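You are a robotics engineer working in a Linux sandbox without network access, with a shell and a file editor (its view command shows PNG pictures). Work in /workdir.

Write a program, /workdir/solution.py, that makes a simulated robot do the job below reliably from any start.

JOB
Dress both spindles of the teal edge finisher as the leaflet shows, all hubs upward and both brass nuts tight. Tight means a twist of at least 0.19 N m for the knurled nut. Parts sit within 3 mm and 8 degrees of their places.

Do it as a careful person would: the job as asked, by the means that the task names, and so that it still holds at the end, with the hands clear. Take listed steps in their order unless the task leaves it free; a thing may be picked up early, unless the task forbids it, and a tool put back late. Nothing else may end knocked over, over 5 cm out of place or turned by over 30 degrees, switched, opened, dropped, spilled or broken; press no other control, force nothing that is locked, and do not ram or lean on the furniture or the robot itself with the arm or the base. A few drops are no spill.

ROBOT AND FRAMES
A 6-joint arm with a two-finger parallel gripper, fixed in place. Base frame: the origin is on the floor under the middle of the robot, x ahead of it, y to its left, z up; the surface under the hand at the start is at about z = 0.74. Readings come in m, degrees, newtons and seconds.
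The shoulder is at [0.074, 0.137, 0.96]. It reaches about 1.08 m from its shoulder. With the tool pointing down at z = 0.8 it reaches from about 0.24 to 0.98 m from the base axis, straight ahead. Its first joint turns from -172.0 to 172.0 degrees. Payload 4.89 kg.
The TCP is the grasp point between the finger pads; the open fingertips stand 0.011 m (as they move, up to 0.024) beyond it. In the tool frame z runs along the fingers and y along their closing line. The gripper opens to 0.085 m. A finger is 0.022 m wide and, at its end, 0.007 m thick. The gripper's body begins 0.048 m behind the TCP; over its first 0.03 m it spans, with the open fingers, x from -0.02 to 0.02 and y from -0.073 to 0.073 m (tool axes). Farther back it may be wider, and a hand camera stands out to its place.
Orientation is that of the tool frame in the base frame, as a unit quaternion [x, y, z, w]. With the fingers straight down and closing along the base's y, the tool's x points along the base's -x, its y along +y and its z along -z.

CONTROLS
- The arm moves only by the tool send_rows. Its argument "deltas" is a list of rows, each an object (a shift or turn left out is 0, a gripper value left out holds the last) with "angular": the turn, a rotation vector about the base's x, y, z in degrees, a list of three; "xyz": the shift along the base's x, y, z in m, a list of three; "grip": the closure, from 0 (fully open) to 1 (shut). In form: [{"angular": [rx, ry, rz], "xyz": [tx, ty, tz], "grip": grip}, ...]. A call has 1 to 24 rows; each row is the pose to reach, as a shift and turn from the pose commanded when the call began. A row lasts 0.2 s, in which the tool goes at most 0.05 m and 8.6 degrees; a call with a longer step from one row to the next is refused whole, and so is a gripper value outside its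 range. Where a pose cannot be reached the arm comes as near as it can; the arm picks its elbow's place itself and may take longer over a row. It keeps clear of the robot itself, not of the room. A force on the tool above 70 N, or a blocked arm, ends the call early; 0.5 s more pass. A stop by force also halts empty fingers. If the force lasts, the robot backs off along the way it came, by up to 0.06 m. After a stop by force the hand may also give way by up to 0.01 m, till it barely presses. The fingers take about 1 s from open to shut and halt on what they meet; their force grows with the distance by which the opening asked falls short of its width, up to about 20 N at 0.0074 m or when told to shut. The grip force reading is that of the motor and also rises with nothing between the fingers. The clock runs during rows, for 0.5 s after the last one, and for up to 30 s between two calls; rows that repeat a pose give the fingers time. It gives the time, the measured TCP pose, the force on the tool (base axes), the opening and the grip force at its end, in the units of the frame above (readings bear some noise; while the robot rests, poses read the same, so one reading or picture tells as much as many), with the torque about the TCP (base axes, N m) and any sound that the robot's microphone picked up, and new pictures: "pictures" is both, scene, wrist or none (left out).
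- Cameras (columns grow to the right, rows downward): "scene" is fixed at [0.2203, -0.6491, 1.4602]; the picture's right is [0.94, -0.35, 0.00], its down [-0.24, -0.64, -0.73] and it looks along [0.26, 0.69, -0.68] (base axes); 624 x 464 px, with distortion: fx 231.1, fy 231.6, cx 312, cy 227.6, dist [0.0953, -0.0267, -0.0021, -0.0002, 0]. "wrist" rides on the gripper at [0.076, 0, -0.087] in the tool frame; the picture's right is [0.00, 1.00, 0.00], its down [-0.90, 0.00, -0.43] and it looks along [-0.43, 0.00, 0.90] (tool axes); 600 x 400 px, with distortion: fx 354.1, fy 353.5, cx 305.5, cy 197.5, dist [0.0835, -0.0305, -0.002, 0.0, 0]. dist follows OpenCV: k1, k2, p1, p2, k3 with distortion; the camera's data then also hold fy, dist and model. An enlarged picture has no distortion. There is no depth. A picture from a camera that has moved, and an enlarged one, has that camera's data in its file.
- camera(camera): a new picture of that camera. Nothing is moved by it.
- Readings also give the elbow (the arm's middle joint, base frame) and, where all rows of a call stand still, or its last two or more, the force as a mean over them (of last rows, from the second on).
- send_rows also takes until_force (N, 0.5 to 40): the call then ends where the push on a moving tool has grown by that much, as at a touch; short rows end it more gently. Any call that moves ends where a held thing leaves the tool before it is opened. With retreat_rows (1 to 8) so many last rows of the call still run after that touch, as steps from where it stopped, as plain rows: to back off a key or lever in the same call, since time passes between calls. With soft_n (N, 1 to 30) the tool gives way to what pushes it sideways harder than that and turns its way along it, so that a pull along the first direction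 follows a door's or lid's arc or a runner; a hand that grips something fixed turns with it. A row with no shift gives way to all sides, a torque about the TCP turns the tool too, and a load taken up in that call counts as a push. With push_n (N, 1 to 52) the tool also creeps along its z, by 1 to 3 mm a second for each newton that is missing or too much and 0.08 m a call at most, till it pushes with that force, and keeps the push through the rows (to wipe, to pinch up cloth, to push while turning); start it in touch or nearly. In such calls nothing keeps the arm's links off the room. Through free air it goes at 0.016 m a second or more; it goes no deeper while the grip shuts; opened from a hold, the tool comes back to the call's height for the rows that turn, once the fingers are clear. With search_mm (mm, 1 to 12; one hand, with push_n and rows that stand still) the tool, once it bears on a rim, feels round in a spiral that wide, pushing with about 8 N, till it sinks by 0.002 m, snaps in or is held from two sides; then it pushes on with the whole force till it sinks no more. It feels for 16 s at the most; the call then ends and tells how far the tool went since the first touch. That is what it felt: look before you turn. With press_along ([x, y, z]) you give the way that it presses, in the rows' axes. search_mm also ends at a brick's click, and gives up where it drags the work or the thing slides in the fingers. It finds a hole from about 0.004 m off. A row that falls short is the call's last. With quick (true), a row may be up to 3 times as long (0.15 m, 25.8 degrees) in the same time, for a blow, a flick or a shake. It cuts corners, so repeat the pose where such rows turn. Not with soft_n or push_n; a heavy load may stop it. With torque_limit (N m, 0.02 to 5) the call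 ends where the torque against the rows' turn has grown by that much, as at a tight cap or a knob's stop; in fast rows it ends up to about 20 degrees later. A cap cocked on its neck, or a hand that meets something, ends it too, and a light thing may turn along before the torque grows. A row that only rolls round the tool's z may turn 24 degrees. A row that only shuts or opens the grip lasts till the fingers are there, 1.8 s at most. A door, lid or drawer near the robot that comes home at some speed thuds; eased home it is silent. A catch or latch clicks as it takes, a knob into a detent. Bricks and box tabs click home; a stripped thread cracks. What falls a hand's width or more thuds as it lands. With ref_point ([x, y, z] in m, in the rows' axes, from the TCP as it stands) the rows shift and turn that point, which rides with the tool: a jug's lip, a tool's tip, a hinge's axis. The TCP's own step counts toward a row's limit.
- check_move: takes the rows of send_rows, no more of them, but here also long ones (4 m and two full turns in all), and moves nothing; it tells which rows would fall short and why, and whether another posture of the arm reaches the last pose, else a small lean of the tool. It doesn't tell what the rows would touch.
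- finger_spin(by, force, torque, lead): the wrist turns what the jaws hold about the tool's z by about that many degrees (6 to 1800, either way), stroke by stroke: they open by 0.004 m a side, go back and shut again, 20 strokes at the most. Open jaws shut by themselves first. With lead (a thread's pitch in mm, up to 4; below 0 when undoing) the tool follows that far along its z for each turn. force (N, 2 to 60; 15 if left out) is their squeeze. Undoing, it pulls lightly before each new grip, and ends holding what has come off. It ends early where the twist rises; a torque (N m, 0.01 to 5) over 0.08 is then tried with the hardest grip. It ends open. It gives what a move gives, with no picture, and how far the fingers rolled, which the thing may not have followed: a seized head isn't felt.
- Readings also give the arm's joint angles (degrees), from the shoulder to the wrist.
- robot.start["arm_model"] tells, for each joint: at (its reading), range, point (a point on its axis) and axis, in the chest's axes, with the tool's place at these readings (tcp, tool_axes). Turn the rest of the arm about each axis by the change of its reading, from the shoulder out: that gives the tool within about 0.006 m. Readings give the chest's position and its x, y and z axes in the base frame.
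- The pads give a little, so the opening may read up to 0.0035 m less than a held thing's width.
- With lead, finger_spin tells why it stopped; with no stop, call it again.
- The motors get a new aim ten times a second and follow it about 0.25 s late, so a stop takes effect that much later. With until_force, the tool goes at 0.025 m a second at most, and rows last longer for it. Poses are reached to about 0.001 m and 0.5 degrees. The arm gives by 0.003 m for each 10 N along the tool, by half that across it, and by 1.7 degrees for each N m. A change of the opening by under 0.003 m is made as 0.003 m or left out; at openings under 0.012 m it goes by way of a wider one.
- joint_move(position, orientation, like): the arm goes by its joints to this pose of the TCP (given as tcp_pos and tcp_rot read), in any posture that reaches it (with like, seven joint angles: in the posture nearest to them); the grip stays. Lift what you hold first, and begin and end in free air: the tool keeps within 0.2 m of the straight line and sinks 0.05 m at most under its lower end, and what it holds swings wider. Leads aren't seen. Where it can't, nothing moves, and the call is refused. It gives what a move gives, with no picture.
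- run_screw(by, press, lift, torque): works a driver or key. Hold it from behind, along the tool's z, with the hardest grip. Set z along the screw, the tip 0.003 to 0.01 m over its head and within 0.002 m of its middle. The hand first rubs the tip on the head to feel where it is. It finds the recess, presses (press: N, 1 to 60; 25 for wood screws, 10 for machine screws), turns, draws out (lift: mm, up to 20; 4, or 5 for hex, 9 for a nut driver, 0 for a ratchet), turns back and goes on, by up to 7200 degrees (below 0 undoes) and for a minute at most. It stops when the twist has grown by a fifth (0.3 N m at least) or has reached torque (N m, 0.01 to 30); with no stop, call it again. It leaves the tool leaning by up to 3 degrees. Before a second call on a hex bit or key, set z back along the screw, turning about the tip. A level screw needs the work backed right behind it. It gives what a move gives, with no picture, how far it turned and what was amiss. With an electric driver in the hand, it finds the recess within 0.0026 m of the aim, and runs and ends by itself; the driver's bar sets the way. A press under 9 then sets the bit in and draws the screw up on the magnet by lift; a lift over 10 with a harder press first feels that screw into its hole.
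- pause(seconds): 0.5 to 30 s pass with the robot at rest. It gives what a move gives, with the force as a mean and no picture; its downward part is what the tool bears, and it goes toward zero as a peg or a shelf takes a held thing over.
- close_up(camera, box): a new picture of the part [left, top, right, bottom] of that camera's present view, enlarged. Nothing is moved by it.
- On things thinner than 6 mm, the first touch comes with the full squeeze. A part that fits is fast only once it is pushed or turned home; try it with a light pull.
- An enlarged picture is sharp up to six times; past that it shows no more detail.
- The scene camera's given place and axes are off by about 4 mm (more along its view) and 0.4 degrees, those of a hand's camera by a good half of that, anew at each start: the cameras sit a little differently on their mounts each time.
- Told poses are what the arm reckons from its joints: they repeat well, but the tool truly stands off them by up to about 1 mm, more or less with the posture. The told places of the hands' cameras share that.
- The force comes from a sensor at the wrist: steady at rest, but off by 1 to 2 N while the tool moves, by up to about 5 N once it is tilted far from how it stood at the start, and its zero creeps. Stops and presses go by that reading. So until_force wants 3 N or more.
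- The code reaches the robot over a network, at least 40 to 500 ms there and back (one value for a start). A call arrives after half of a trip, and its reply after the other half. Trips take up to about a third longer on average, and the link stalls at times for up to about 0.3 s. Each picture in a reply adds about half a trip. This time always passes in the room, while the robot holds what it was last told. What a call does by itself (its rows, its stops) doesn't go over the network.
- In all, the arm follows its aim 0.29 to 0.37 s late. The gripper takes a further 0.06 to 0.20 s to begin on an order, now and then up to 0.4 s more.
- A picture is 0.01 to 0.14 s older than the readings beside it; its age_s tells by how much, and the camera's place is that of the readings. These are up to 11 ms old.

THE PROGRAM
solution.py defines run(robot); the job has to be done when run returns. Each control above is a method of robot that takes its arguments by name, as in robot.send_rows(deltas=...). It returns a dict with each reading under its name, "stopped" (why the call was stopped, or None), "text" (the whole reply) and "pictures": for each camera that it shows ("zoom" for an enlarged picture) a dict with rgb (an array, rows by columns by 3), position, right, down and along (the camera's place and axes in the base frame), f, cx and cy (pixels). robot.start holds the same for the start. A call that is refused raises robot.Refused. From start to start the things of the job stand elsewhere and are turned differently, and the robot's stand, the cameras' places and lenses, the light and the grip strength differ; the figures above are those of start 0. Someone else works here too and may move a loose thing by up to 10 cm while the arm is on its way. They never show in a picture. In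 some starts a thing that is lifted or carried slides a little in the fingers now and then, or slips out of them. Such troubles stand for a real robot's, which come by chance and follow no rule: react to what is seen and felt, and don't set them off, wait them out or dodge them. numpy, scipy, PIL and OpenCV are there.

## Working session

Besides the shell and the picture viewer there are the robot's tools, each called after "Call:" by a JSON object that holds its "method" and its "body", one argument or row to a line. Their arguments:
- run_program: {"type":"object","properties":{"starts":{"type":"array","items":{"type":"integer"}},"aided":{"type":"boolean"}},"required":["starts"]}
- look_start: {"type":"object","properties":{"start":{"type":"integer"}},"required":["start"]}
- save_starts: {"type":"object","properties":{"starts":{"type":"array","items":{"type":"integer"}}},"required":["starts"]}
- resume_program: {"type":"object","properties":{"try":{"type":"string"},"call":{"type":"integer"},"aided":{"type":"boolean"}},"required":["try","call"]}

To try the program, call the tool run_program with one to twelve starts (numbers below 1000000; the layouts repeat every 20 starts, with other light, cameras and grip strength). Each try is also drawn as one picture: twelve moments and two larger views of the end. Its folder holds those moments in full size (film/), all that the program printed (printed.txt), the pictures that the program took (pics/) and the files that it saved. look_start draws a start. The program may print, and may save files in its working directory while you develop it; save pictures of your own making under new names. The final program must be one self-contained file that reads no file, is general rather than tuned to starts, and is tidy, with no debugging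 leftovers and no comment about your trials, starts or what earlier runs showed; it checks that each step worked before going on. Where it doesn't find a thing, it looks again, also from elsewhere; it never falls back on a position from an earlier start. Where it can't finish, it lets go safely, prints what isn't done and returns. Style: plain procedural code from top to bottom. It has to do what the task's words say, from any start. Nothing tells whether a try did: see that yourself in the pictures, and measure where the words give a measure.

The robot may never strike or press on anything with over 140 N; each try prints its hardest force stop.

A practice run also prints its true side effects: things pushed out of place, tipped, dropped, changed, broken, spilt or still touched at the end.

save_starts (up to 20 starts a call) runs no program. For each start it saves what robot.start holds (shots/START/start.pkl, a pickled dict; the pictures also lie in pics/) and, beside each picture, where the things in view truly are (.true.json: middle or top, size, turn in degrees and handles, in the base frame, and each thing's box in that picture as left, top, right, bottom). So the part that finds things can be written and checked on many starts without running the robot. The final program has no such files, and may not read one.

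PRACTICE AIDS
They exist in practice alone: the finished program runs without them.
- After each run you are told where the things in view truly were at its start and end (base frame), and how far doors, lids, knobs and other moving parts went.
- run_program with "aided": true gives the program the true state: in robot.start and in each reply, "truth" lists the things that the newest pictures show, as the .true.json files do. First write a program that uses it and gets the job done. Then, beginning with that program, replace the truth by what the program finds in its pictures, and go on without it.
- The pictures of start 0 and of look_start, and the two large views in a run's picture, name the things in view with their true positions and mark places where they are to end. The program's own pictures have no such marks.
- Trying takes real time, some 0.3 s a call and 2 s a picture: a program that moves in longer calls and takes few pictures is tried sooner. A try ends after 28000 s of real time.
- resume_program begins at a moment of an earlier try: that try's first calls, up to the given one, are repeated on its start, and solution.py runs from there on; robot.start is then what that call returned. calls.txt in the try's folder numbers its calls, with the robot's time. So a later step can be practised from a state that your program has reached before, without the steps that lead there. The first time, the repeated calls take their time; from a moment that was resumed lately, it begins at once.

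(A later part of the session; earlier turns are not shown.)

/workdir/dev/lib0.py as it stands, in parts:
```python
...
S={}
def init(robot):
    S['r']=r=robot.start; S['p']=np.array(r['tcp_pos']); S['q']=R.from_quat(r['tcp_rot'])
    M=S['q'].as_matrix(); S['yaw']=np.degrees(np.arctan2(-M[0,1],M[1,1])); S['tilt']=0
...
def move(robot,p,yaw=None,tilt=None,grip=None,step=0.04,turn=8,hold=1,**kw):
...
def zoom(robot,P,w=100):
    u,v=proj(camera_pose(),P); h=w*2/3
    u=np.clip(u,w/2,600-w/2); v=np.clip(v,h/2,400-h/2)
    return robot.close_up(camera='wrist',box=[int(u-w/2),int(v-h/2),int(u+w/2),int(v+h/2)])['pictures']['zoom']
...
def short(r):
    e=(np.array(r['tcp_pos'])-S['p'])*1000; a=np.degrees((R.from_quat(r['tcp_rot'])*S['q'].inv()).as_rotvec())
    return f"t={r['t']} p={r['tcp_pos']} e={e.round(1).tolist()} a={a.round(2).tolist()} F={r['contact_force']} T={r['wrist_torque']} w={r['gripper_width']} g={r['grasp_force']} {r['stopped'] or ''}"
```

```bash
cd /workdir; cut -c1-520 runs/010_start0/printed.txt | sed 's/ e=.*a=/ a=/'
```

```text
([0.717, 0.125, 0.882], 77.0, 0, [0.874, 0.89])
grip t=364.6 p=[0.7176, 0.1253, 0.9016] a=[-0.34, 0.11, 0.11] F=[0.7, -1.1, 1.2] T=[0.13, 0.13, -0.01] w=0.0339 g=19.4 
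1 t=365.7 p=[0.7177, 0.1253, 0.9016] a=[-0.23, 0.12, 0.54] F=[1.0, -1.0, 0.7] T=[0.15, 0.1, 0.19] w=0.0339 g=19.8  None
2 t=366.8 p=[0.7176, 0.1252, 0.9016] a=[-0.23, 0.12, 0.4] F=[0.1, -1.2, 1.0] T=[0.19, 0.03, 0.17] w=0.0339 g=19.8  None
3 t=367.9 p=[0.7177, 0.1252, 0.9016] a=[-0.23, 0.12, 0.48] F=[0.3, -1.5, 1.0] T=[0.23, 0.07, 0.18] w=0.0339 g=19.5  None
([0.717, 0.125, 0.882], 77.0, 0, [0.874, 0.89])
4 t=369.1 p=[0.7177, 0.1252, 0.9016] a=[-0.11, 0.12, 0.33] F=[0.6, -1.4, 1.2] T=[0.22, 0.09, 0.21] w=0.0336 g=19.6  None
5 t=370.2 p=[0.7177, 0.1252, 0.9016] a=[-0.11, 0.12, 0.64] F=[0.7, -1.2, 0.8] T=[0.19, 0.11, 0.21] w=0.0336 g=19.7  None
6 t=371.3 p=[0.7177, 0.1251, 0.9016] a=[-0.11, 0.12, 0.38] F=[0.9, -1.2, 1.0] T=[0.17, 0.14, 0.24] w=0.0336 g=19.1  None
([0.717, 0.125, 0.882], 77.0, 0, [0.874, 0.89])
7 t=372.4 p=[0.7175, 0.1251, 0.9016] a=[-0.11, 0.12, 0.58] F=[-0.2, -1.6, 1.0] T=[0.23, 0.05, 0.23] w=0.0336 g=19.8  None
8 t=373.5 p=[0.7176, 0.1251, 0.9016] a=[-0.11, 0.12, 0.55] F=[0.3, -1.2, 1.1] T=[0.19, 0.04, 0.27] w=0.0336 g=19.5  None
9 t=374.6 p=[0.7176, 0.1251, 0.9016] a=[0.01, 0.11, 0.51] F=[0.0, -1.4, 1.0] T=[0.22, 0.0, 0.28] w=0.0339 g=19.8  None
([0.717, 0.125, 0.882], 77.0, 0, [0.874, 0.89])
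10 t=375.8 p=[0.7176, 0.1251, 0.9017] a=[0.02, 0.23, 0.48] F=[0.0, -1.4, 0.8] T=[0.2, -0.02, 0.3] w=0.0339 g=19.2  None
11 t=376.9 p=[0.7178, 0.125, 0.9016] a=[0.02, 0.23, 0.45] F=[0.2, -1.7, 0.8] T=[0.25, 0.02, 0.31] w=0.0339 g=19.6  None
12 t=378.0 p=[0.7178, 0.125, 0.9016] a=[0.02, 0.23, 0.52] F=[0.9, -1.7, 1.1] T=[0.24, 0.14, 0.31] w=0.0339 g=19.6  None
([0.717, 0.125, 0.882], 76.0, 0, [0.874, 0.89])
13 t=379.1 p=[0.7174, 0.1251, 0.9016] a=[0.01, 0.11, 0.37] F=[3.2, -2.6, 0.9] T=[0.25, 0.09, 0.22] w=0.0339 g=19.6  None
14 t=380.2 p=[0.7177, 0.1251, 0.9016] a=[-0.21, 0.14, 0.22] F=[0.7, -4.7, 1.3] T=[0.24, 0.16, 0.22] w=0.0339 g=19.3  None
15 t=381.3 p=[0.7177, 0.125, 0.9016] a=[-0.21, 0.14, 0.64] F=[0.9, -2.1, 0.7] T=[0.24, 0.12, 0.21] w=0.0339 g=19.8  None
([0.717, 0.125, 0.882], 76.0, 0, [0.874, 0.89])
-1 t=382.5 p=[0.7177, 0.1251, 0.9016] a=[-0.21, 0.14, -0.25] F=[-0.5, -4.3, 1.1] T=[0.27, 0.13, -0.2] w=0.0339 g=19.9 
-2 t=383.6 p=[0.7175, 0.1251, 0.9016] a=[-0.2, 0.25, -0.33] F=[0.1, -1.9, 1.2] T=[0.28, 0.12, -0.23] w=0.0339 g=20.0 
-3 t=384.7 p=[0.7175, 0.1252, 0.9016] a=[-0.2, 0.25, -0.4] F=[-1.2, -3.9, 1.3] T=[0.23, 0.12, -0.23] w=0.0339 g=19.7 
-4 t=385.8 p=[0.7176, 0.1251, 0.9016] a=[-0.21, 0.25, -0.14] F=[0.1, -1.5, 0.9] T=[0.24, 0.0, -0.16] w=0.0339 g=19.8 
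([0.717, 0.125, 0.882], 76.0, 0, [0.874, 0.89])
-5 t=386.9 p=[0.7176, 0.1251, 0.9016] a=[-0.22, 0.13, -0.33] F=[0.4, -1.2, 0.8] T=[0.22, 0.06, -0.17] w=0.0339 g=20.0 
-6 t=388.1 p=[0.7177, 0.1251, 0.9016] a=[-0.11, 0.12, -0.29] F=[0.6, -1.2, 0.7] T=[0.23, 0.08, -0.19] w=0.0336 g=20.0 
-7 t=389.1 p=[0.7177, 0.1251, 0.9016] a=[-0.11, 0.12, -0.14] F=[0.7, -1.4, 1.5] T=[0.26, 0.08, -0.22] w=0.0336 g=20.0 
-8 t=390.2 p=[0.7178, 0.1251, 0.9016] a=[-0.11, 0.12, -0.57] F=[0.6, -1.2, 0.7] T=[0.24, 0.07, -0.24] w=0.0336 g=19.9 
([0.717, 0.125, 0.882], 76.0, 0, [0.874, 0.89])
-9 t=391.4 p=[0.7178, 0.1251, 0.9016] a=[0.01, 0.11, -0.42] F=[1.2, -1.1, 0.4] T=[0.24, 0.17, -0.27] w=0.0336 g=20.0 
-10 t=392.5 p=[0.7175, 0.1252, 0.9016] a=[0.0, 0.0, -0.27] F=[3.2, -2.3, 0.5] T=[0.23, 0.07, -0.23] w=0.0336 g=20.1 
-11 t=393.6 p=[0.7173, 0.1252, 0.9016] a=[0.0, 0.0, -0.24] F=[0.5, -1.9, 1.3] T=[0.28, 0.07, -0.29] w=0.0336 g=19.7 
-12 t=394.7 p=[0.7175, 0.1252, 0.9016] a=[-0.23, 0.12, -0.44] F=[0.4, -1.6, 0.5] T=[0.23, 0.06, -0.3] w=0.0339 g=20.0 
([0.717, 0.125, 0.882], 76.0, 0, [0.874, 0.89])
-13 t=395.8 p=[0.7175, 0.1252, 0.9016] a=[-0.23, 0.12, -0.41] F=[0.7, -0.8, 0.7] T=[0.17, 0.07, -0.32] w=0.0339 g=19.4 
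-14 t=396.9 p=[0.7175, 0.1252, 0.9016] a=[-0.23, 0.0, -0.26] F=[0.4, -1.0, 1.0] T=[0.23, 0.05, -0.31] w=0.0339 g=19.9 
-15 t=398.0 p=[0.7175, 0.1253, 0.9016] a=[-0.23, 0.0, -0.23] F=[-0.2, -1.2, 0.9] T=[0.21, -0.01, -0.29] w=0.0339 g=19.3 
-16 t=399.1 p=[0.7175, 0.1253, 0.9016] a=[-0.23, -0.0, -0.66] F=[-0.1, -1.2, 0.8] T=[0.26, 0.0, -0.29] w=0.0339 g=19.6 
([0.717, 0.125, 0.882], 78.0, 0, [0.874, 0.89])
-17 t=400.3 p=[0.7175, 0.1253, 0.9016] a=[-0.23, -0.0, -0.62] F=[-0.3, -0.7, 0.9] T=[0.19, -0.03, -0.26] w=0.0339 g=19.2 
-18 t=401.4 p=[0.7175, 0.1253, 0.9016] a=[-0.23, -0.01, -0.59] F=[0.2, -1.0, 0.8] T=[0.2, 0.03, -0.25] w=0.0339 g=19.9 
-19 t=402.5 p=[0.7175, 0.1253, 0.9016] a=[-0.34, -0.13, -0.33] F=[0.0, -1.1, 0.9] T=[0.23, 0.0, -0.24] w=0.0339 g=19.4 
-20 t=403.6 p=[0.7176, 0.1253, 0.9016] a=[-0.24, 0.33, -0.19] F=[0.4, -1.1, 1.0] T=[0.2, 0.08, -0.21] w=0.0339 g=20.0 
([0.717, 0.125, 0.882], 83.0, 0, [0.874, 0.89])
-21 t=404.7 p=[0.7176, 0.1253, 0.9016] a=[-0.25, 0.33, -0.38] F=[1.0, -1.1, 0.9] T=[0.22, 0.16, -0.24] w=0.0339 g=19.6 
-22 t=405.8 p=[0.7176, 0.1253, 0.9016] a=[-0.25, 0.33, -0.23] F=[0.9, -1.5, 0.8] T=[0.28, 0.16, -0.19] w=0.0339 g=19.9 
-23 t=406.9 p=[0.7176, 0.1253, 0.9016] a=[-0.14, 0.33, -0.32] F=[0.3, -1.4, 0.9] T=[0.26, 0.06, -0.19] w=0.0339 g=19.9 
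-24 t=408.0 p=[0.7176, 0.1254, 0.9016] a=[-0.13, 0.22, -0.28] F=[0.3, -1.1, 1.0] T=[0.2, 0.08, -0.17] w=0.0339 g=20.1 
([0.717, 0.125, 0.882], 86.0, 0, [0.874, 0.89])
t: 411.1 | tcp_pos: [0.7177, 0.1252, 0.9016] | tcp_rot: [0.017, 1.0, 0.0, -0.003] | contact_force: [0.2, -1.2, 0.5] | wrist_torque: [0.22, 0.03, -0.07] | gripper_width: 0.0336 | grasp_force: 20.0 | stopped in row 9: the torque grew by the amount asked; the commanded pose is now the measured one
([0.717, 0.125, 0.882], 81.0, 0, [0.874, 0.89])
open t=412.5 p=[0.7177, 0.1252, 0.9016] a=[0.06, 0.34, 19.05] F=[0.4, -1.1, 0.5] T=[0.19, 0.05, 0.01] w=0.0501 g=0.0 
```

```bash
cd /workdir; cat > dev/exp4.py <<'E'
def run(robot):
    init(robot)
    T={}
    for x,y in ((0.38,-0.40),(0.38,-0.03),(0.38,0.32),(0.68,0.32),(0.70,-0.03),(0.68,-0.38)):
        r=move(robot,[x,y,1.09],0,0)
        e=np.linalg.norm(np.array(r['tcp_pos'])-S['p'])
        if e>0.003: print('short',x,y,short(r))
        r=robot.camera(camera='wrist')
        for t in r['truth']: T[t['name']+str(t['centre'])]=t
        if (x,y)==(0.68,0.32):
            move(robot,[0.66,0.25,1.09],0,35)
            r=robot.close_up(camera='wrist',box=[90,0,510,280])
            for t in r['truth']: T[t['name']+str(t['centre'])]=t
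    pickle.dump(list(T.values()),open('truth.pkl','wb'))
    print([t for t in T.values() if t['name']=='leaflet'])
E
cat dev/lib0.py dev/exp4.py > solution.py
```

```text
(no output)
```

Call:
{"method": "run_program", "body": {
  "starts": [100,101,102,103,104,105,106,107,108,109],
  "aided": true
}}

```text
start 100: the program ran to its end; ended at 20 s after 14 calls; force stops 0; side effects: none; picture: runs/011_start100/film.png
truly, at the start (base frame, m): steel flange middle [0.669, 0.329, 0.747], turned 99.0 degrees; bristle wheel middle [0.792, 0.291, 0.755], turned 97.0 degrees; grooved burnisher middle [0.508, 0.22, 0.754], turned -126.0 degrees; steel flange middle [0.862, 0.051, 0.747], turned 63.0 degrees; cotton wheel middle [0.509, -0.079, 0.754], turned 144.0 degrees; felt wheel middle [0.64, -0.257, 0.753], turned 19.0 degrees; spacer middle [0.839, -0.142, 0.746], turned -151.0 degrees; knurled nut middle [0.774, 0.468, 0.748], turned -72.0 degrees; knurled nut middle [0.57, 0.051, 0.748], turned 68.0 degrees
truly, at the end (base frame, m): steel flange middle [0.669, 0.329, 0.747], turned 99.0 degrees; bristle wheel middle [0.792, 0.291, 0.755], turned 97.0 degrees; grooved burnisher middle [0.508, 0.22, 0.754], turned -126.0 degrees; steel flange middle [0.862, 0.051, 0.747], turned 63.0 degrees; cotton wheel middle [0.509, -0.079, 0.754], turned 144.0 degrees; felt wheel middle [0.64, -0.257, 0.753], turned 19.0 degrees; spacer middle [0.839, -0.142, 0.746], turned -151.0 degrees; knurled nut middle [0.774, 0.468, 0.748], turned -72.0 degrees; knurled nut middle [0.57, 0.051, 0.748], turned 68.0 degrees
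[{'name': 'leaflet', 'centre': [1.017, 0.394, 0.873], 'size': [0.42, 0.193, 0.265], 'yaw': -85.0, 'tilt': 0, 'foot_top_z': [0.74, 1.005]}]

start 101: the program ran to its end; ended at 22 s after 14 calls; force stops 0; side effects: none; picture: runs/011_start101/film.png
truly, at the start (base frame, m): steel flange middle [0.544, 0.061, 0.747], turned 3.0 degrees; bristle wheel middle [0.694, 0.087, 0.755], turned -20.0 degrees; grooved burnisher middle [0.584, 0.305, 0.754], turned -106.0 degrees; steel flange middle [0.47, -0.588, 0.747], turned 153.0 degrees; cotton wheel middle [0.859, -0.47, 0.754], turned -92.0 degrees; felt wheel middle [0.382, -0.141, 0.753], turned 101.0 degrees; spacer middle [0.845, -0.33, 0.746], turned -22.0 degrees; knurled nut middle [0.362, 0.109, 0.748], turned -161.0 degrees; knurled nut middle [0.522, -0.5, 0.748], turned 139.0 degrees; leaflet middle [0.904, 0.18, 0.873], turned -92.0 degrees
truly, at the end (base frame, m): steel flange middle [0.544, 0.061, 0.747], turned 3.0 degrees; bristle wheel middle [0.694, 0.087, 0.755], turned -20.0 degrees; grooved burnisher middle [0.584, 0.305, 0.754], turned -106.0 degrees; steel flange middle [0.47, -0.588, 0.747], turned 153.0 degrees; cotton wheel middle [0.859, -0.47, 0.754], turned -92.0 degrees; felt wheel middle [0.382, -0.141, 0.753], turned 101.0 degrees; spacer middle [0.845, -0.33, 0.746], turned -22.0 degrees; knurled nut middle [0.362, 0.109, 0.748], turned -161.0 degrees; knurled nut middle [0.522, -0.5, 0.748], turned 139.0 degrees
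[{'name': 'leaflet', 'centre': [0.904, 0.18, 0.873], 'size': [0.42, 0.193, 0.265], 'yaw': -92.0, 'tilt': 0, 'foot_top_z': [0.74, 1.005]}]

start 102: the program ran to its end; ended at 18 s after 14 calls; force stops 0; side effects: none; picture: runs/011_start102/film.png
truly, at the start (base frame, m): steel flange middle [0.575, -0.056, 0.747], turned 68.0 degrees; bristle wheel middle [0.786, 0.361, 0.755], turned 129.0 degrees; grooved burnisher middle [0.517, 0.087, 0.754], turned -159.0 degrees; steel flange middle [0.903, -0.027, 0.747], turned 87.0 degrees; cotton wheel middle [0.665, -0.432, 0.754], turned 64.0 degrees; felt wheel middle [0.866, -0.194, 0.753], turned -97.0 degrees; spacer middle [0.675, -0.262, 0.746], turned 176.0 degrees; knurled nut middle [0.624, 0.242, 0.748], turned 33.0 degrees; knurled nut middle [0.661, -0.187, 0.748], turned 173.0 degrees
truly, at the end (base frame, m): steel flange middle [0.575, -0.056, 0.747], turned 68.0 degrees; bristle wheel middle [0.786, 0.361, 0.755], turned 129.0 degrees; grooved burnisher middle [0.517, 0.087, 0.754], turned -159.0 degrees; steel flange middle [0.903, -0.027, 0.747], turned 87.0 degrees; cotton wheel middle [0.665, -0.432, 0.754], turned 64.0 degrees; felt wheel middle [0.866, -0.194, 0.753], turned -97.0 degrees; spacer middle [0.675, -0.262, 0.746], turned 176.0 degrees; knurled nut middle [0.624, 0.242, 0.748], turned 33.0 degrees; knurled nut middle [0.661, -0.187, 0.748], turned 173.0 degrees
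[{'name': 'leaflet', 'centre': [0.995, 0.311, 0.873], 'size': [0.42, 0.193, 0.265], 'yaw': -87.0, 'tilt': 0, 'foot_top_z': [0.74, 1.005]}]

start 103: the program ran to its end; ended at 21 s after 14 calls; force stops 0; side effects: none; picture: runs/011_start103/film.png
truly, at the start (base frame, m): steel flange middle [0.666, 0.318, 0.747], turned -108.0 degrees; bristle wheel middle [0.785, 0.298, 0.755], turned -163.0 degrees; grooved burnisher middle [0.604, 0.152, 0.754], turned 39.0 degrees; steel flange middle [0.538, -0.311, 0.747], turned 62.0 degrees; cotton wheel middle [0.763, -0.286, 0.754], turned -15.0 degrees; felt wheel middle [0.93, -0.042, 0.753], turned 32.0 degrees; spacer middle [0.549, -0.18, 0.746], turned -146.0 degrees; knurled nut middle [0.801, 0.197, 0.748], turned 12.0 degrees; knurled nut middle [0.621, -0.144, 0.748], turned 138.0 degrees
truly, at the end (base frame, m): steel flange middle [0.666, 0.318, 0.747], turned -108.0 degrees; bristle wheel middle [0.785, 0.298, 0.755], turned -163.0 degrees; grooved burnisher middle [0.604, 0.152, 0.754], turned 39.0 degrees; steel flange middle [0.538, -0.311, 0.747], turned 62.0 degrees; cotton wheel middle [0.763, -0.286, 0.754], turned -15.0 degrees; felt wheel middle [0.93, -0.042, 0.753], turned 32.0 degrees; spacer middle [0.549, -0.18, 0.746], turned -146.0 degrees; knurled nut middle [0.801, 0.197, 0.748], turned 12.0 degrees; knurled nut middle [0.621, -0.144, 0.748], turned 138.0 degrees
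[{'name': 'leaflet', 'centre': [1.023, 0.295, 0.873], 'size': [0.42, 0.193, 0.265], 'yaw': -90.0, 'tilt': 0, 'foot_top_z': [0.74, 1.005]}]

start 104: the program ran to its end; ended at 23 s after 14 calls; force stops 0; side effects: none; picture: runs/011_start104/film.png
truly, at the start (base frame, m): steel flange middle [0.853, 0.039, 0.747], turned -133.0 degrees; bristle wheel middle [0.508, 0.052, 0.755], turned -110.0 degrees; grooved burnisher middle [0.721, 0.368, 0.754], turned 173.0 degrees; steel flange middle [0.557, -0.08, 0.747], turned -66.0 degrees; cotton wheel middle [0.827, -0.466, 0.754], turned -38.0 degrees; felt wheel middle [0.872, -0.137, 0.753], turned 179.0 degrees; spacer middle [0.512, -0.322, 0.746], turned -79.0 degrees; knurled nut middle [0.635, 0.228, 0.748], turned -114.0 degrees; knurled nut middle [0.599, -0.17, 0.748], turned -164.0 degrees
truly, at the end (base frame, m): steel flange middle [0.853, 0.039, 0.747], turned -133.0 degrees; bristle wheel middle [0.508, 0.052, 0.755], turned -110.0 degrees; grooved burnisher middle [0.721, 0.368, 0.754], turned 173.0 degrees; steel flange middle [0.557, -0.08, 0.747], turned -66.0 degrees; cotton wheel middle [0.827, -0.466, 0.754], turned -38.0 degrees; felt wheel middle [0.872, -0.137, 0.753], turned 179.0 degrees; spacer middle [0.512, -0.322, 0.746], turned -79.0 degrees; knurled nut middle [0.635, 0.228, 0.748], turned -114.0 degrees; knurled nut middle [0.599, -0.17, 0.748], turned -164.0 degrees
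[{'name': 'leaflet', 'centre': [1.0, 0.31, 0.873], 'size': [0.42, 0.193, 0.265], 'yaw': -93.0, 'tilt': 0, 'foot_top_z': [0.74, 1.005]}]

start 105: the program ran to its end; ended at 24 s after 14 calls; force stops 0; side effects: none; picture: runs/011_start105/film.png
truly, at the start (base frame, m): steel flange middle [0.564, -0.042, 0.747], turned -102.0 degrees; bristle wheel middle [0.635, 0.374, 0.755], turned -43.0 degrees; grooved burnisher middle [0.589, 0.085, 0.754], turned -46.0 degrees; steel flange middle [0.918, -0.014, 0.747], turned -45.0 degrees; cotton wheel middle [0.572, -0.189, 0.754], turned 97.0 degrees; felt wheel middle [0.881, -0.208, 0.753], turned -14.0 degrees; spacer middle [0.609, -0.429, 0.746], turned -163.0 degrees; knurled nut middle [0.767, 0.445, 0.748], turned -168.0 degrees; knurled nut middle [0.699, -0.267, 0.748], turned 121.0 degrees
truly, at the end (base frame, m): steel flange middle [0.564, -0.042, 0.747], turned -102.0 degrees; bristle wheel middle [0.635, 0.374, 0.755], turned -43.0 degrees; grooved burnisher middle [0.589, 0.085, 0.754], turned -46.0 degrees; steel flange middle [0.918, -0.014, 0.747], turned -45.0 degrees; cotton wheel middle [0.572, -0.189, 0.754], turned 97.0 degrees; felt wheel middle [0.881, -0.208, 0.753], turned -14.0 degrees; spacer middle [0.609, -0.429, 0.746], turned -163.0 degrees; knurled nut middle [0.767, 0.445, 0.748], turned -168.0 degrees; knurled nut middle [0.699, -0.267, 0.748], turned 121.0 degrees
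[{'name': 'leaflet', 'centre': [1.047, 0.369, 0.873], 'size': [0.42, 0.193, 0.265], 'yaw': -100.0, 'tilt': 0, 'foot_top_z': [0.74, 1.005]}]

start 106: the program ran to its end; ended at 21 s after 14 calls; force stops 0; side effects: none; picture: runs/011_start106/film.png
truly, at the start (base frame, m): steel flange middle [0.643, -0.08, 0.747], turned -24.0 degrees; bristle wheel middle [0.865, 0.102, 0.755], turned 28.0 degrees; grooved burnisher middle [0.702, 0.122, 0.754], turned 145.0 degrees; steel flange middle [0.983, -0.215, 0.747], turned 140.0 degrees; cotton wheel middle [0.705, -0.518, 0.754], turned 160.0 degrees; felt wheel middle [0.637, -0.367, 0.753], turned 71.0 degrees; spacer middle [0.594, -0.21, 0.746], turned 38.0 degrees; knurled nut middle [0.833, 0.263, 0.748], turned -146.0 degrees; knurled nut middle [0.53, -0.388, 0.748], turned -62.0 degrees
truly, at the end (base frame, m): steel flange middle [0.643, -0.08, 0.747], turned -24.0 degrees; bristle wheel middle [0.865, 0.102, 0.755], turned 28.0 degrees; grooved burnisher middle [0.702, 0.122, 0.754], turned 145.0 degrees; steel flange middle [0.983, -0.215, 0.747], turned 140.0 degrees; cotton wheel middle [0.705, -0.518, 0.754], turned 160.0 degrees; felt wheel middle [0.637, -0.367, 0.753], turned 71.0 degrees; spacer middle [0.594, -0.21, 0.746], turned 38.0 degrees; knurled nut middle [0.833, 0.263, 0.748], turned -146.0 degrees; knurled nut middle [0.53, -0.388, 0.748], turned -62.0 degrees
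[]

start 107: the program ran to its end; ended at 22 s after 14 calls; force stops 0; side effects: none; picture: runs/011_start107/film.png
truly, at the start (base frame, m): steel flange middle [0.818, 0.384, 0.747], turned 138.0 degrees; bristle wheel middle [0.792, 0.26, 0.755], turned -33.0 degrees; grooved burnisher middle [0.643, 0.17, 0.754], turned 122.0 degrees; steel flange middle [0.653, 0.026, 0.747], turned 125.0 degrees; cotton wheel middle [0.957, -0.488, 0.754], turned 90.0 degrees; felt wheel middle [0.99, -0.177, 0.753], turned 34.0 degrees; spacer middle [0.734, -0.511, 0.746], turned 66.0 degrees; knurled nut middle [0.785, 0.146, 0.748], turned 171.0 degrees; knurled nut middle [0.909, -0.08, 0.748], turned -82.0 degrees
truly, at the end (base frame, m): steel flange middle [0.818, 0.384, 0.747], turned 138.0 degrees; bristle wheel middle [0.792, 0.26, 0.755], turned -33.0 degrees; grooved burnisher middle [0.643, 0.17, 0.754], turned 122.0 degrees; steel flange middle [0.653, 0.026, 0.747], turned 125.0 degrees; cotton wheel middle [0.957, -0.488, 0.754], turned 90.0 degrees; felt wheel middle [0.99, -0.177, 0.753], turned 34.0 degrees; spacer middle [0.734, -0.511, 0.746], turned 66.0 degrees; knurled nut middle [0.785, 0.146, 0.748], turned 171.0 degrees; knurled nut middle [0.909, -0.08, 0.748], turned -82.0 degrees
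[{'name': 'leaflet', 'centre': [1.04, 0.241, 0.873], 'size': [0.42, 0.193, 0.265], 'yaw': -77.0, 'tilt': 0, 'foot_top_z': [0.74, 1.005]}]

start 108: the program ran to its end; ended at 21 s after 14 calls; force stops 0; side effects: none; picture: runs/011_start108/film.png
truly, at the start (base frame, m): steel flange middle [0.798, 0.189, 0.747], turned 94.0 degrees; bristle wheel middle [0.603, 0.019, 0.755], turned -61.0 degrees; grooved burnisher middle [0.772, 0.316, 0.754], turned -43.0 degrees; steel flange middle [0.911, -0.525, 0.747], turned -11.0 degrees; cotton wheel middle [0.964, -0.325, 0.754], turned -59.0 degrees; felt wheel middle [0.569, -0.405, 0.753], turned 118.0 degrees; spacer middle [0.763, -0.373, 0.746], turned 87.0 degrees; knurled nut middle [0.701, -0.175, 0.748], turned -67.0 degrees; knurled nut middle [0.706, -0.251, 0.748], turned 137.0 degrees
truly, at the end (base frame, m): steel flange middle [0.798, 0.189, 0.747], turned 94.0 degrees; bristle wheel middle [0.603, 0.019, 0.755], turned -61.0 degrees; grooved burnisher middle [0.772, 0.316, 0.754], turned -43.0 degrees; steel flange middle [0.911, -0.525, 0.747], turned -11.0 degrees; cotton wheel middle [0.964, -0.325, 0.754], turned -59.0 degrees; felt wheel middle [0.569, -0.405, 0.753], turned 118.0 degrees; spacer middle [0.763, -0.373, 0.746], turned 87.0 degrees; knurled nut middle [0.701, -0.175, 0.748], turned -67.0 degrees; knurled nut middle [0.706, -0.251, 0.748], turned 137.0 degrees
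[{'name': 'leaflet', 'centre': [1.007, 0.14, 0.873], 'size': [0.42, 0.193, 0.265], 'yaw': -82.0, 'tilt': 0, 'foot_top_z': [0.74, 1.005]}]

start 109: the program ran to its end; ended at 20 s after 14 calls; force stops 0; side effects: none; picture: runs/011_start109/film.png
truly, at the start (base frame, m): steel flange middle [0.586, -0.079, 0.747], turned 6.0 degrees; bristle wheel middle [0.589, 0.106, 0.755], turned 162.0 degrees; grooved burnisher middle [0.71, 0.09, 0.754], turned -39.0 degrees; steel flange middle [0.582, -0.438, 0.747], turned -97.0 degrees; cotton wheel middle [0.587, -0.209, 0.754], turned -9.0 degrees; felt wheel middle [0.779, -0.594, 0.753], turned 110.0 degrees; spacer middle [0.52, -0.355, 0.746], turned -162.0 degrees; knurled nut middle [0.719, 0.178, 0.748], turned 51.0 degrees; knurled nut middle [0.8, -0.327, 0.748], turned -83.0 degrees
truly, at the end (base frame, m): steel flange middle [0.586, -0.079, 0.747], turned 6.0 degrees; bristle wheel middle [0.589, 0.106, 0.755], turned 162.0 degrees; grooved burnisher middle [0.71, 0.09, 0.754], turned -39.0 degrees; steel flange middle [0.582, -0.438, 0.747], turned -97.0 degrees; cotton wheel middle [0.587, -0.209, 0.754], turned -9.0 degrees; felt wheel middle [0.779, -0.594, 0.753], turned 110.0 degrees; spacer middle [0.52, -0.355, 0.746], turned -162.0 degrees; knurled nut middle [0.719, 0.178, 0.748], turned 51.0 degrees; knurled nut middle [0.8, -0.327, 0.748], turned -83.0 degrees
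[{'name': 'leaflet', 'centre': [0.987, 0.18, 0.873], 'size': [0.42, 0.193, 0.265], 'yaw': -98.0, 'tilt': 0, 'foot_top_z': [0.74, 1.005]}]
```

Call:
{"method": "run_program", "body": {
  "starts": [110,111,112,113,114,115,116,117,118,119],
  "aided": true
}}

```text
start 110: the program ran to its end; ended at 21 s after 14 calls; force stops 0; side effects: none; picture: runs/012_start110/film.png
truly, at the start (base frame, m): steel flange middle [0.589, 0.325, 0.747], turned 151.0 degrees; bristle wheel middle [0.58, 0.1, 0.755], turned -97.0 degrees; grooved burnisher middle [0.665, 0.454, 0.754], turned -37.0 degrees; steel flange middle [0.598, -0.122, 0.747], turned 172.0 degrees; cotton wheel middle [0.696, -0.485, 0.754], turned -92.0 degrees; felt wheel middle [0.687, -0.294, 0.753], turned -97.0 degrees; spacer middle [0.57, -0.324, 0.746], turned 101.0 degrees; knurled nut middle [0.531, 0.22, 0.748], turned 48.0 degrees; knurled nut middle [0.583, -0.013, 0.748], turned -164.0 degrees
truly, at the end (base frame, m): steel flange middle [0.589, 0.325, 0.747], turned 151.0 degrees; bristle wheel middle [0.58, 0.1, 0.755], turned -97.0 degrees; grooved burnisher middle [0.665, 0.454, 0.754], turned -37.0 degrees; steel flange middle [0.598, -0.122, 0.747], turned 172.0 degrees; cotton wheel middle [0.696, -0.485, 0.754], turned -92.0 degrees; felt wheel middle [0.687, -0.294, 0.753], turned -97.0 degrees; spacer middle [0.57, -0.324, 0.746], turned 101.0 degrees; knurled nut middle [0.531, 0.22, 0.748], turned 48.0 degrees; knurled nut middle [0.583, -0.013, 0.748], turned -164.0 degrees
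[{'name': 'leaflet', 'centre': [0.934, 0.277, 0.873], 'size': [0.42, 0.193, 0.265], 'yaw': -91.0, 'tilt': 0, 'foot_top_z': [0.74, 1.005]}]

start 111: the program ran to its end; ended at 18 s after 14 calls; force stops 0; side effects: none; picture: runs/012_start111/film.png
truly, at the start (base frame, m): steel flange middle [0.882, 0.302, 0.747], turned 141.0 degrees; bristle wheel middle [0.767, 0.247, 0.755], turned -107.0 degrees; grooved burnisher middle [0.57, -0.091, 0.754], turned 62.0 degrees; steel flange middle [0.704, -0.084, 0.747], turned 10.0 degrees; cotton wheel middle [0.923, -0.381, 0.754], turned -79.0 degrees; felt wheel middle [0.677, -0.346, 0.753], turned 47.0 degrees; spacer middle [0.648, -0.545, 0.746], turned -179.0 degrees; knurled nut middle [0.948, -0.103, 0.748], turned 6.0 degrees; knurled nut middle [0.72, -0.185, 0.748], turned -101.0 degrees
truly, at the end (base frame, m): steel flange middle [0.882, 0.302, 0.747], turned 141.0 degrees; bristle wheel middle [0.767, 0.247, 0.755], turned -107.0 degrees; grooved burnisher middle [0.57, -0.091, 0.754], turned 62.0 degrees; steel flange middle [0.704, -0.084, 0.747], turned 10.0 degrees; cotton wheel middle [0.923, -0.381, 0.754], turned -79.0 degrees; felt wheel middle [0.677, -0.346, 0.753], turned 47.0 degrees; spacer middle [0.648, -0.545, 0.746], turned -179.0 degrees; knurled nut middle [0.948, -0.103, 0.748], turned 6.0 degrees; knurled nut middle [0.72, -0.185, 0.748], turned -101.0 degrees
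[]

start 112: the program ran to its end; ended at 19 s after 14 calls; force stops 0; side effects: none; picture: runs/012_start112/film.png
truly, at the start (base frame, m): steel flange middle [0.612, 0.418, 0.747], turned 111.0 degrees; bristle wheel middle [0.621, -0.038, 0.755], turned 128.0 degrees; grooved burnisher middle [0.647, 0.132, 0.754], turned -132.0 degrees; steel flange middle [0.687, -0.271, 0.747], turned -83.0 degrees; cotton wheel middle [0.875, -0.38, 0.754], turned 126.0 degrees; felt wheel middle [0.891, -0.192, 0.753], turned 131.0 degrees; spacer middle [0.773, -0.228, 0.746], turned 114.0 degrees; knurled nut middle [0.568, 0.113, 0.748], turned 22.0 degrees; knurled nut middle [0.585, -0.359, 0.748], turned 157.0 degrees
truly, at the end (base frame, m): steel flange middle [0.612, 0.418, 0.747], turned 111.0 degrees; bristle wheel middle [0.621, -0.038, 0.755], turned 128.0 degrees; grooved burnisher middle [0.647, 0.132, 0.754], turned -132.0 degrees; steel flange middle [0.687, -0.271, 0.747], turned -83.0 degrees; cotton wheel middle [0.875, -0.38, 0.754], turned 126.0 degrees; felt wheel middle [0.891, -0.192, 0.753], turned 131.0 degrees; spacer middle [0.773, -0.228, 0.746], turned 114.0 degrees; knurled nut middle [0.568, 0.113, 0.748], turned 22.0 degrees; knurled nut middle [0.585, -0.359, 0.748], turned 157.0 degrees
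[{'name': 'leaflet', 'centre': [0.946, 0.322, 0.873], 'size': [0.42, 0.193, 0.265], 'yaw': -85.0, 'tilt': 0, 'foot_top_z': [0.74, 1.005]}]

start 113: the program ran to its end; ended at 29 s after 15 calls; force stops 0; side effects: none; picture: runs/012_start113/film.png
truly, at the start (base frame, m): steel flange middle [0.867, 0.181, 0.747], turned -114.0 degrees; bristle wheel middle [0.806, 0.343, 0.755], turned 51.0 degrees; grooved burnisher middle [0.619, 0.385, 0.754], turned 159.0 degrees; steel flange middle [0.664, -0.225, 0.747], turned 51.0 degrees; cotton wheel middle [0.885, -0.011, 0.754], turned -166.0 degrees; felt wheel middle [0.544, -0.045, 0.753], turned 142.0 degrees; spacer middle [0.758, -0.264, 0.746], turned -106.0 degrees; knurled nut middle [0.592, 0.076, 0.748], turned -46.0 degrees; knurled nut middle [0.545, -0.198, 0.748], turned -175.0 degrees
truly, at the end (base frame, m): steel flange middle [0.867, 0.181, 0.747], turned -114.0 degrees; bristle wheel middle [0.806, 0.343, 0.755], turned 51.0 degrees; grooved burnisher middle [0.619, 0.385, 0.754], turned 159.0 degrees; steel flange middle [0.664, -0.225, 0.747], turned 51.0 degrees; cotton wheel middle [0.885, -0.011, 0.754], turned -166.0 degrees; felt wheel middle [0.544, -0.045, 0.753], turned 142.0 degrees; spacer middle [0.758, -0.264, 0.746], turned -106.0 degrees; knurled nut middle [0.592, 0.076, 0.748], turned -46.0 degrees; knurled nut middle [0.545, -0.198, 0.748], turned -175.0 degrees
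[{'name': 'leaflet', 'centre': [1.017, 0.356, 0.873], 'size': [0.42, 0.193, 0.265], 'yaw': -91.0, 'tilt': 0, 'foot_top_z': [0.74, 1.005]}]

start 114: the program ran to its end; ended at 20 s after 14 calls; force stops 0; side effects: none; picture: runs/012_start114/film.png
truly, at the start (base frame, m): steel flange middle [0.595, 0.365, 0.747], turned 66.0 degrees; bristle wheel middle [0.848, 0.23, 0.755], turned 11.0 degrees; grooved burnisher middle [0.849, 0.348, 0.754], turned -35.0 degrees; steel flange middle [0.738, -0.534, 0.747], turned 89.0 degrees; cotton wheel middle [0.856, -0.347, 0.754], turned -105.0 degrees; felt wheel middle [0.943, -0.029, 0.753], turned 68.0 degrees; spacer middle [0.547, -0.066, 0.746], turned -6.0 degrees; knurled nut middle [0.619, 0.008, 0.748], turned 73.0 degrees; knurled nut middle [0.61, -0.398, 0.748], turned 154.0 degrees
truly, at the end (base frame, m): steel flange middle [0.595, 0.365, 0.747], turned 66.0 degrees; bristle wheel middle [0.848, 0.23, 0.755], turned 11.0 degrees; grooved burnisher middle [0.849, 0.348, 0.754], turned -35.0 degrees; steel flange middle [0.738, -0.534, 0.747], turned 89.0 degrees; cotton wheel middle [0.856, -0.347, 0.754], turned -105.0 degrees; felt wheel middle [0.943, -0.029, 0.753], turned 68.0 degrees; spacer middle [0.547, -0.066, 0.746], turned -6.0 degrees; knurled nut middle [0.619, 0.008, 0.748], turned 73.0 degrees; knurled nut middle [0.61, -0.398, 0.748], turned 154.0 degrees
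[]

start 115: the program ran to its end; ended at 22 s after 14 calls; force stops 0; side effects: none; picture: runs/012_start115/film.png
truly, at the start (base frame, m): steel flange middle [0.879, 0.016, 0.747], turned -95.0 degrees; bristle wheel middle [0.744, 0.311, 0.755], turned 27.0 degrees; grooved burnisher middle [0.854, 0.179, 0.754], turned 29.0 degrees; steel flange middle [0.74, -0.213, 0.747], turned -15.0 degrees; cotton wheel middle [0.709, -0.418, 0.754], turned 167.0 degrees; felt wheel middle [0.502, -0.1, 0.753], turned -136.0 degrees; spacer middle [0.81, -0.222, 0.746], turned -92.0 degrees; knurled nut middle [0.567, 0.188, 0.748], turned 149.0 degrees; knurled nut middle [0.648, 0.021, 0.748], turned -84.0 degrees
truly, at the end (base frame, m): steel flange middle [0.879, 0.016, 0.747], turned -95.0 degrees; bristle wheel middle [0.744, 0.311, 0.755], turned 27.0 degrees; grooved burnisher middle [0.854, 0.179, 0.754], turned 29.0 degrees; steel flange middle [0.74, -0.213, 0.747], turned -15.0 degrees; cotton wheel middle [0.709, -0.418, 0.754], turned 167.0 degrees; felt wheel middle [0.502, -0.1, 0.753], turned -136.0 degrees; spacer middle [0.81, -0.222, 0.746], turned -92.0 degrees; knurled nut middle [0.567, 0.188, 0.748], turned 149.0 degrees; knurled nut middle [0.648, 0.021, 0.748], turned -84.0 degrees
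[{'name': 'leaflet', 'centre': [1.039, 0.334, 0.873], 'size': [0.42, 0.193, 0.265], 'yaw': -95.0, 'tilt': 0, 'foot_top_z': [0.74, 1.005]}]

start 116: the program ran to its end; ended at 21 s after 14 calls; force stops 0; side effects: none; picture: runs/012_start116/film.png
truly, at the start (base frame, m): steel flange middle [0.64, -0.011, 0.747], turned -52.0 degrees; bristle wheel middle [0.75, 0.203, 0.755], turned -155.0 degrees; grooved burnisher middle [0.687, 0.316, 0.754], turned -3.0 degrees; steel flange middle [0.677, -0.467, 0.747], turned -79.0 degrees; cotton wheel middle [0.554, -0.14, 0.754], turned -66.0 degrees; felt wheel middle [0.916, -0.176, 0.753], turned 50.0 degrees; spacer middle [0.746, -0.231, 0.746], turned 16.0 degrees; knurled nut middle [0.929, -0.009, 0.748], turned -180.0 degrees; knurled nut middle [0.671, -0.386, 0.748], turned 69.0 degrees
truly, at the end (base frame, m): steel flange middle [0.64, -0.011, 0.747], turned -52.0 degrees; bristle wheel middle [0.75, 0.203, 0.755], turned -155.0 degrees; steel flange middle [0.677, -0.467, 0.747], turned -79.0 degrees; cotton wheel middle [0.554, -0.14, 0.754], turned -66.0 degrees; felt wheel middle [0.916, -0.176, 0.753], turned 50.0 degrees; spacer middle [0.746, -0.231, 0.746], turned 16.0 degrees; knurled nut middle [0.929, -0.009, 0.748], turned -180.0 degrees; knurled nut middle [0.671, -0.386, 0.748], turned 69.0 degrees
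[{'name': 'leaflet', 'centre': [1.037, 0.276, 0.873], 'size': [0.42, 0.193, 0.265], 'yaw': -88.0, 'tilt': 0, 'foot_top_z': [0.74, 1.005]}]

start 117: the program ran to its end; ended at 19 s after 14 calls; force stops 0; side effects: none; picture: runs/012_start117/film.png
truly, at the start (base frame, m): steel flange middle [0.587, 0.007, 0.747], turned 169.0 degrees; bristle wheel middle [0.551, 0.171, 0.755], turned 58.0 degrees; grooved burnisher middle [0.652, 0.347, 0.754], turned 37.0 degrees; steel flange middle [0.624, -0.323, 0.747], turned 30.0 degrees; cotton wheel middle [0.961, -0.341, 0.754], turned 171.0 degrees; felt wheel middle [0.553, -0.114, 0.753], turned -48.0 degrees; spacer middle [0.841, -0.185, 0.746], turned 66.0 degrees; knurled nut middle [0.921, 0.094, 0.748], turned -73.0 degrees; knurled nut middle [0.76, -0.232, 0.748], turned 15.0 degrees
truly, at the end (base frame, m): steel flange middle [0.587, 0.007, 0.747], turned 169.0 degrees; bristle wheel middle [0.551, 0.171, 0.755], turned 58.0 degrees; grooved burnisher middle [0.652, 0.347, 0.754], turned 37.0 degrees; steel flange middle [0.624, -0.323, 0.747], turned 30.0 degrees; cotton wheel middle [0.961, -0.341, 0.754], turned 171.0 degrees; felt wheel middle [0.553, -0.114, 0.753], turned -48.0 degrees; spacer middle [0.841, -0.185, 0.746], turned 66.0 degrees; knurled nut middle [0.921, 0.094, 0.748], turned -73.0 degrees; knurled nut middle [0.76, -0.232, 0.748], turned 15.0 degrees
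[{'name': 'leaflet', 'centre': [0.997, 0.379, 0.873], 'size': [0.42, 0.193, 0.265], 'yaw': -92.0, 'tilt': 0, 'foot_top_z': [0.74, 1.005]}]

start 118: the program ran to its end; ended at 26 s after 14 calls; force stops 0; side effects: none; picture: runs/012_start118/film.png
truly, at the start (base frame, m): steel flange middle [0.531, -0.055, 0.747], turned 23.0 degrees; bristle wheel middle [0.591, 0.293, 0.755], turned -144.0 degrees; grooved burnisher middle [0.795, -0.017, 0.754], turned -175.0 degrees; steel flange middle [0.495, 0.126, 0.747], turned -64.0 degrees; cotton wheel middle [0.493, -0.222, 0.754], turned -158.0 degrees; felt wheel middle [0.787, -0.15, 0.753], turned 3.0 degrees; spacer middle [0.635, -0.38, 0.746], turned 53.0 degrees; knurled nut middle [0.7, 0.327, 0.748], turned -92.0 degrees; knurled nut middle [0.882, -0.074, 0.748], turned -158.0 degrees
truly, at the end (base frame, m): steel flange middle [0.531, -0.055, 0.747], turned 23.0 degrees; bristle wheel middle [0.591, 0.293, 0.755], turned -144.0 degrees; grooved burnisher middle [0.795, -0.017, 0.754], turned -175.0 degrees; steel flange middle [0.495, 0.126, 0.747], turned -64.0 degrees; cotton wheel middle [0.493, -0.222, 0.754], turned -158.0 degrees; felt wheel middle [0.787, -0.15, 0.753], turned 3.0 degrees; spacer middle [0.635, -0.38, 0.746], turned 53.0 degrees; knurled nut middle [0.882, -0.074, 0.748], turned -158.0 degrees
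[{'name': 'leaflet', 'centre': [0.904, 0.348, 0.873], 'size': [0.42, 0.193, 0.265], 'yaw': -99.0, 'tilt': 0, 'foot_top_z': [0.74, 1.005]}]

start 119: the program ran to its end; ended at 19 s after 14 calls; force stops 0; side effects: none; picture: runs/012_start119/film.png
truly, at the start (base frame, m): steel flange middle [0.945, -0.049, 0.747], turned 116.0 degrees; bristle wheel middle [0.737, 0.096, 0.755], turned -112.0 degrees; grooved burnisher middle [0.748, 0.218, 0.754], turned 43.0 degrees; steel flange middle [0.678, -0.16, 0.747], turned 53.0 degrees; cotton wheel middle [0.837, -0.379, 0.754], turned 98.0 degrees; felt wheel middle [0.695, -0.328, 0.753], turned -145.0 degrees; spacer middle [0.71, -0.464, 0.746], turned 121.0 degrees; knurled nut middle [0.774, 0.365, 0.748], turned -145.0 degrees; knurled nut middle [0.921, -0.165, 0.748], turned 125.0 degrees
truly, at the end (base frame, m): steel flange middle [0.945, -0.049, 0.747], turned 116.0 degrees; bristle wheel middle [0.737, 0.096, 0.755], turned -112.0 degrees; grooved burnisher middle [0.748, 0.218, 0.754], turned 43.0 degrees; steel flange middle [0.678, -0.16, 0.747], turned 53.0 degrees; cotton wheel middle [0.837, -0.379, 0.754], turned 98.0 degrees; felt wheel middle [0.695, -0.328, 0.753], turned -145.0 degrees; spacer middle [0.71, -0.464, 0.746], turned 121.0 degrees; knurled nut middle [0.774, 0.365, 0.748], turned -145.0 degrees; knurled nut middle [0.921, -0.165, 0.748], turned 125.0 degrees
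[]
```

```bash
cd /workdir; ls runs/011_start100 runs/011_start100/pics; python3 - <<'E'
import cv2,glob,numpy as np
fs=sorted(glob.glob('runs/01[12]_start1*/pics/*zoom.png'),key=lambda f:f.split('start')[1])
ims=[]
for f in fs:
    im=cv2.resize(cv2.imread(f)[::-1,::-1],(480,320),interpolation=cv2.INTER_AREA).copy()
    cv2.putText(im,f.split('start')[1][:3],(5,310),0,0.7,(0,0,255),2); ims.append(im)
cv2.imwrite('dev/a.png',np.vstack([np.hstack(ims[i:i+4]) for i in range(0,20,4)]))
E
```

```text
runs/011_start100:
calls.txt
film
film.png
pics
printed.txt
solution.py
truth.pkl

runs/011_start100/pics:
000_scene.json
000_scene.png
000_wrist.json
000_wrist.png
002_wrist.json
002_wrist.png
004_wrist.json
004_wrist.png
007_wrist.json
007_wrist.png
010_wrist.json
010_wrist.png
012_zoom.json
012_zoom.png
015_wrist.json
015_wrist.png
017_wrist.json
017_wrist.png
```

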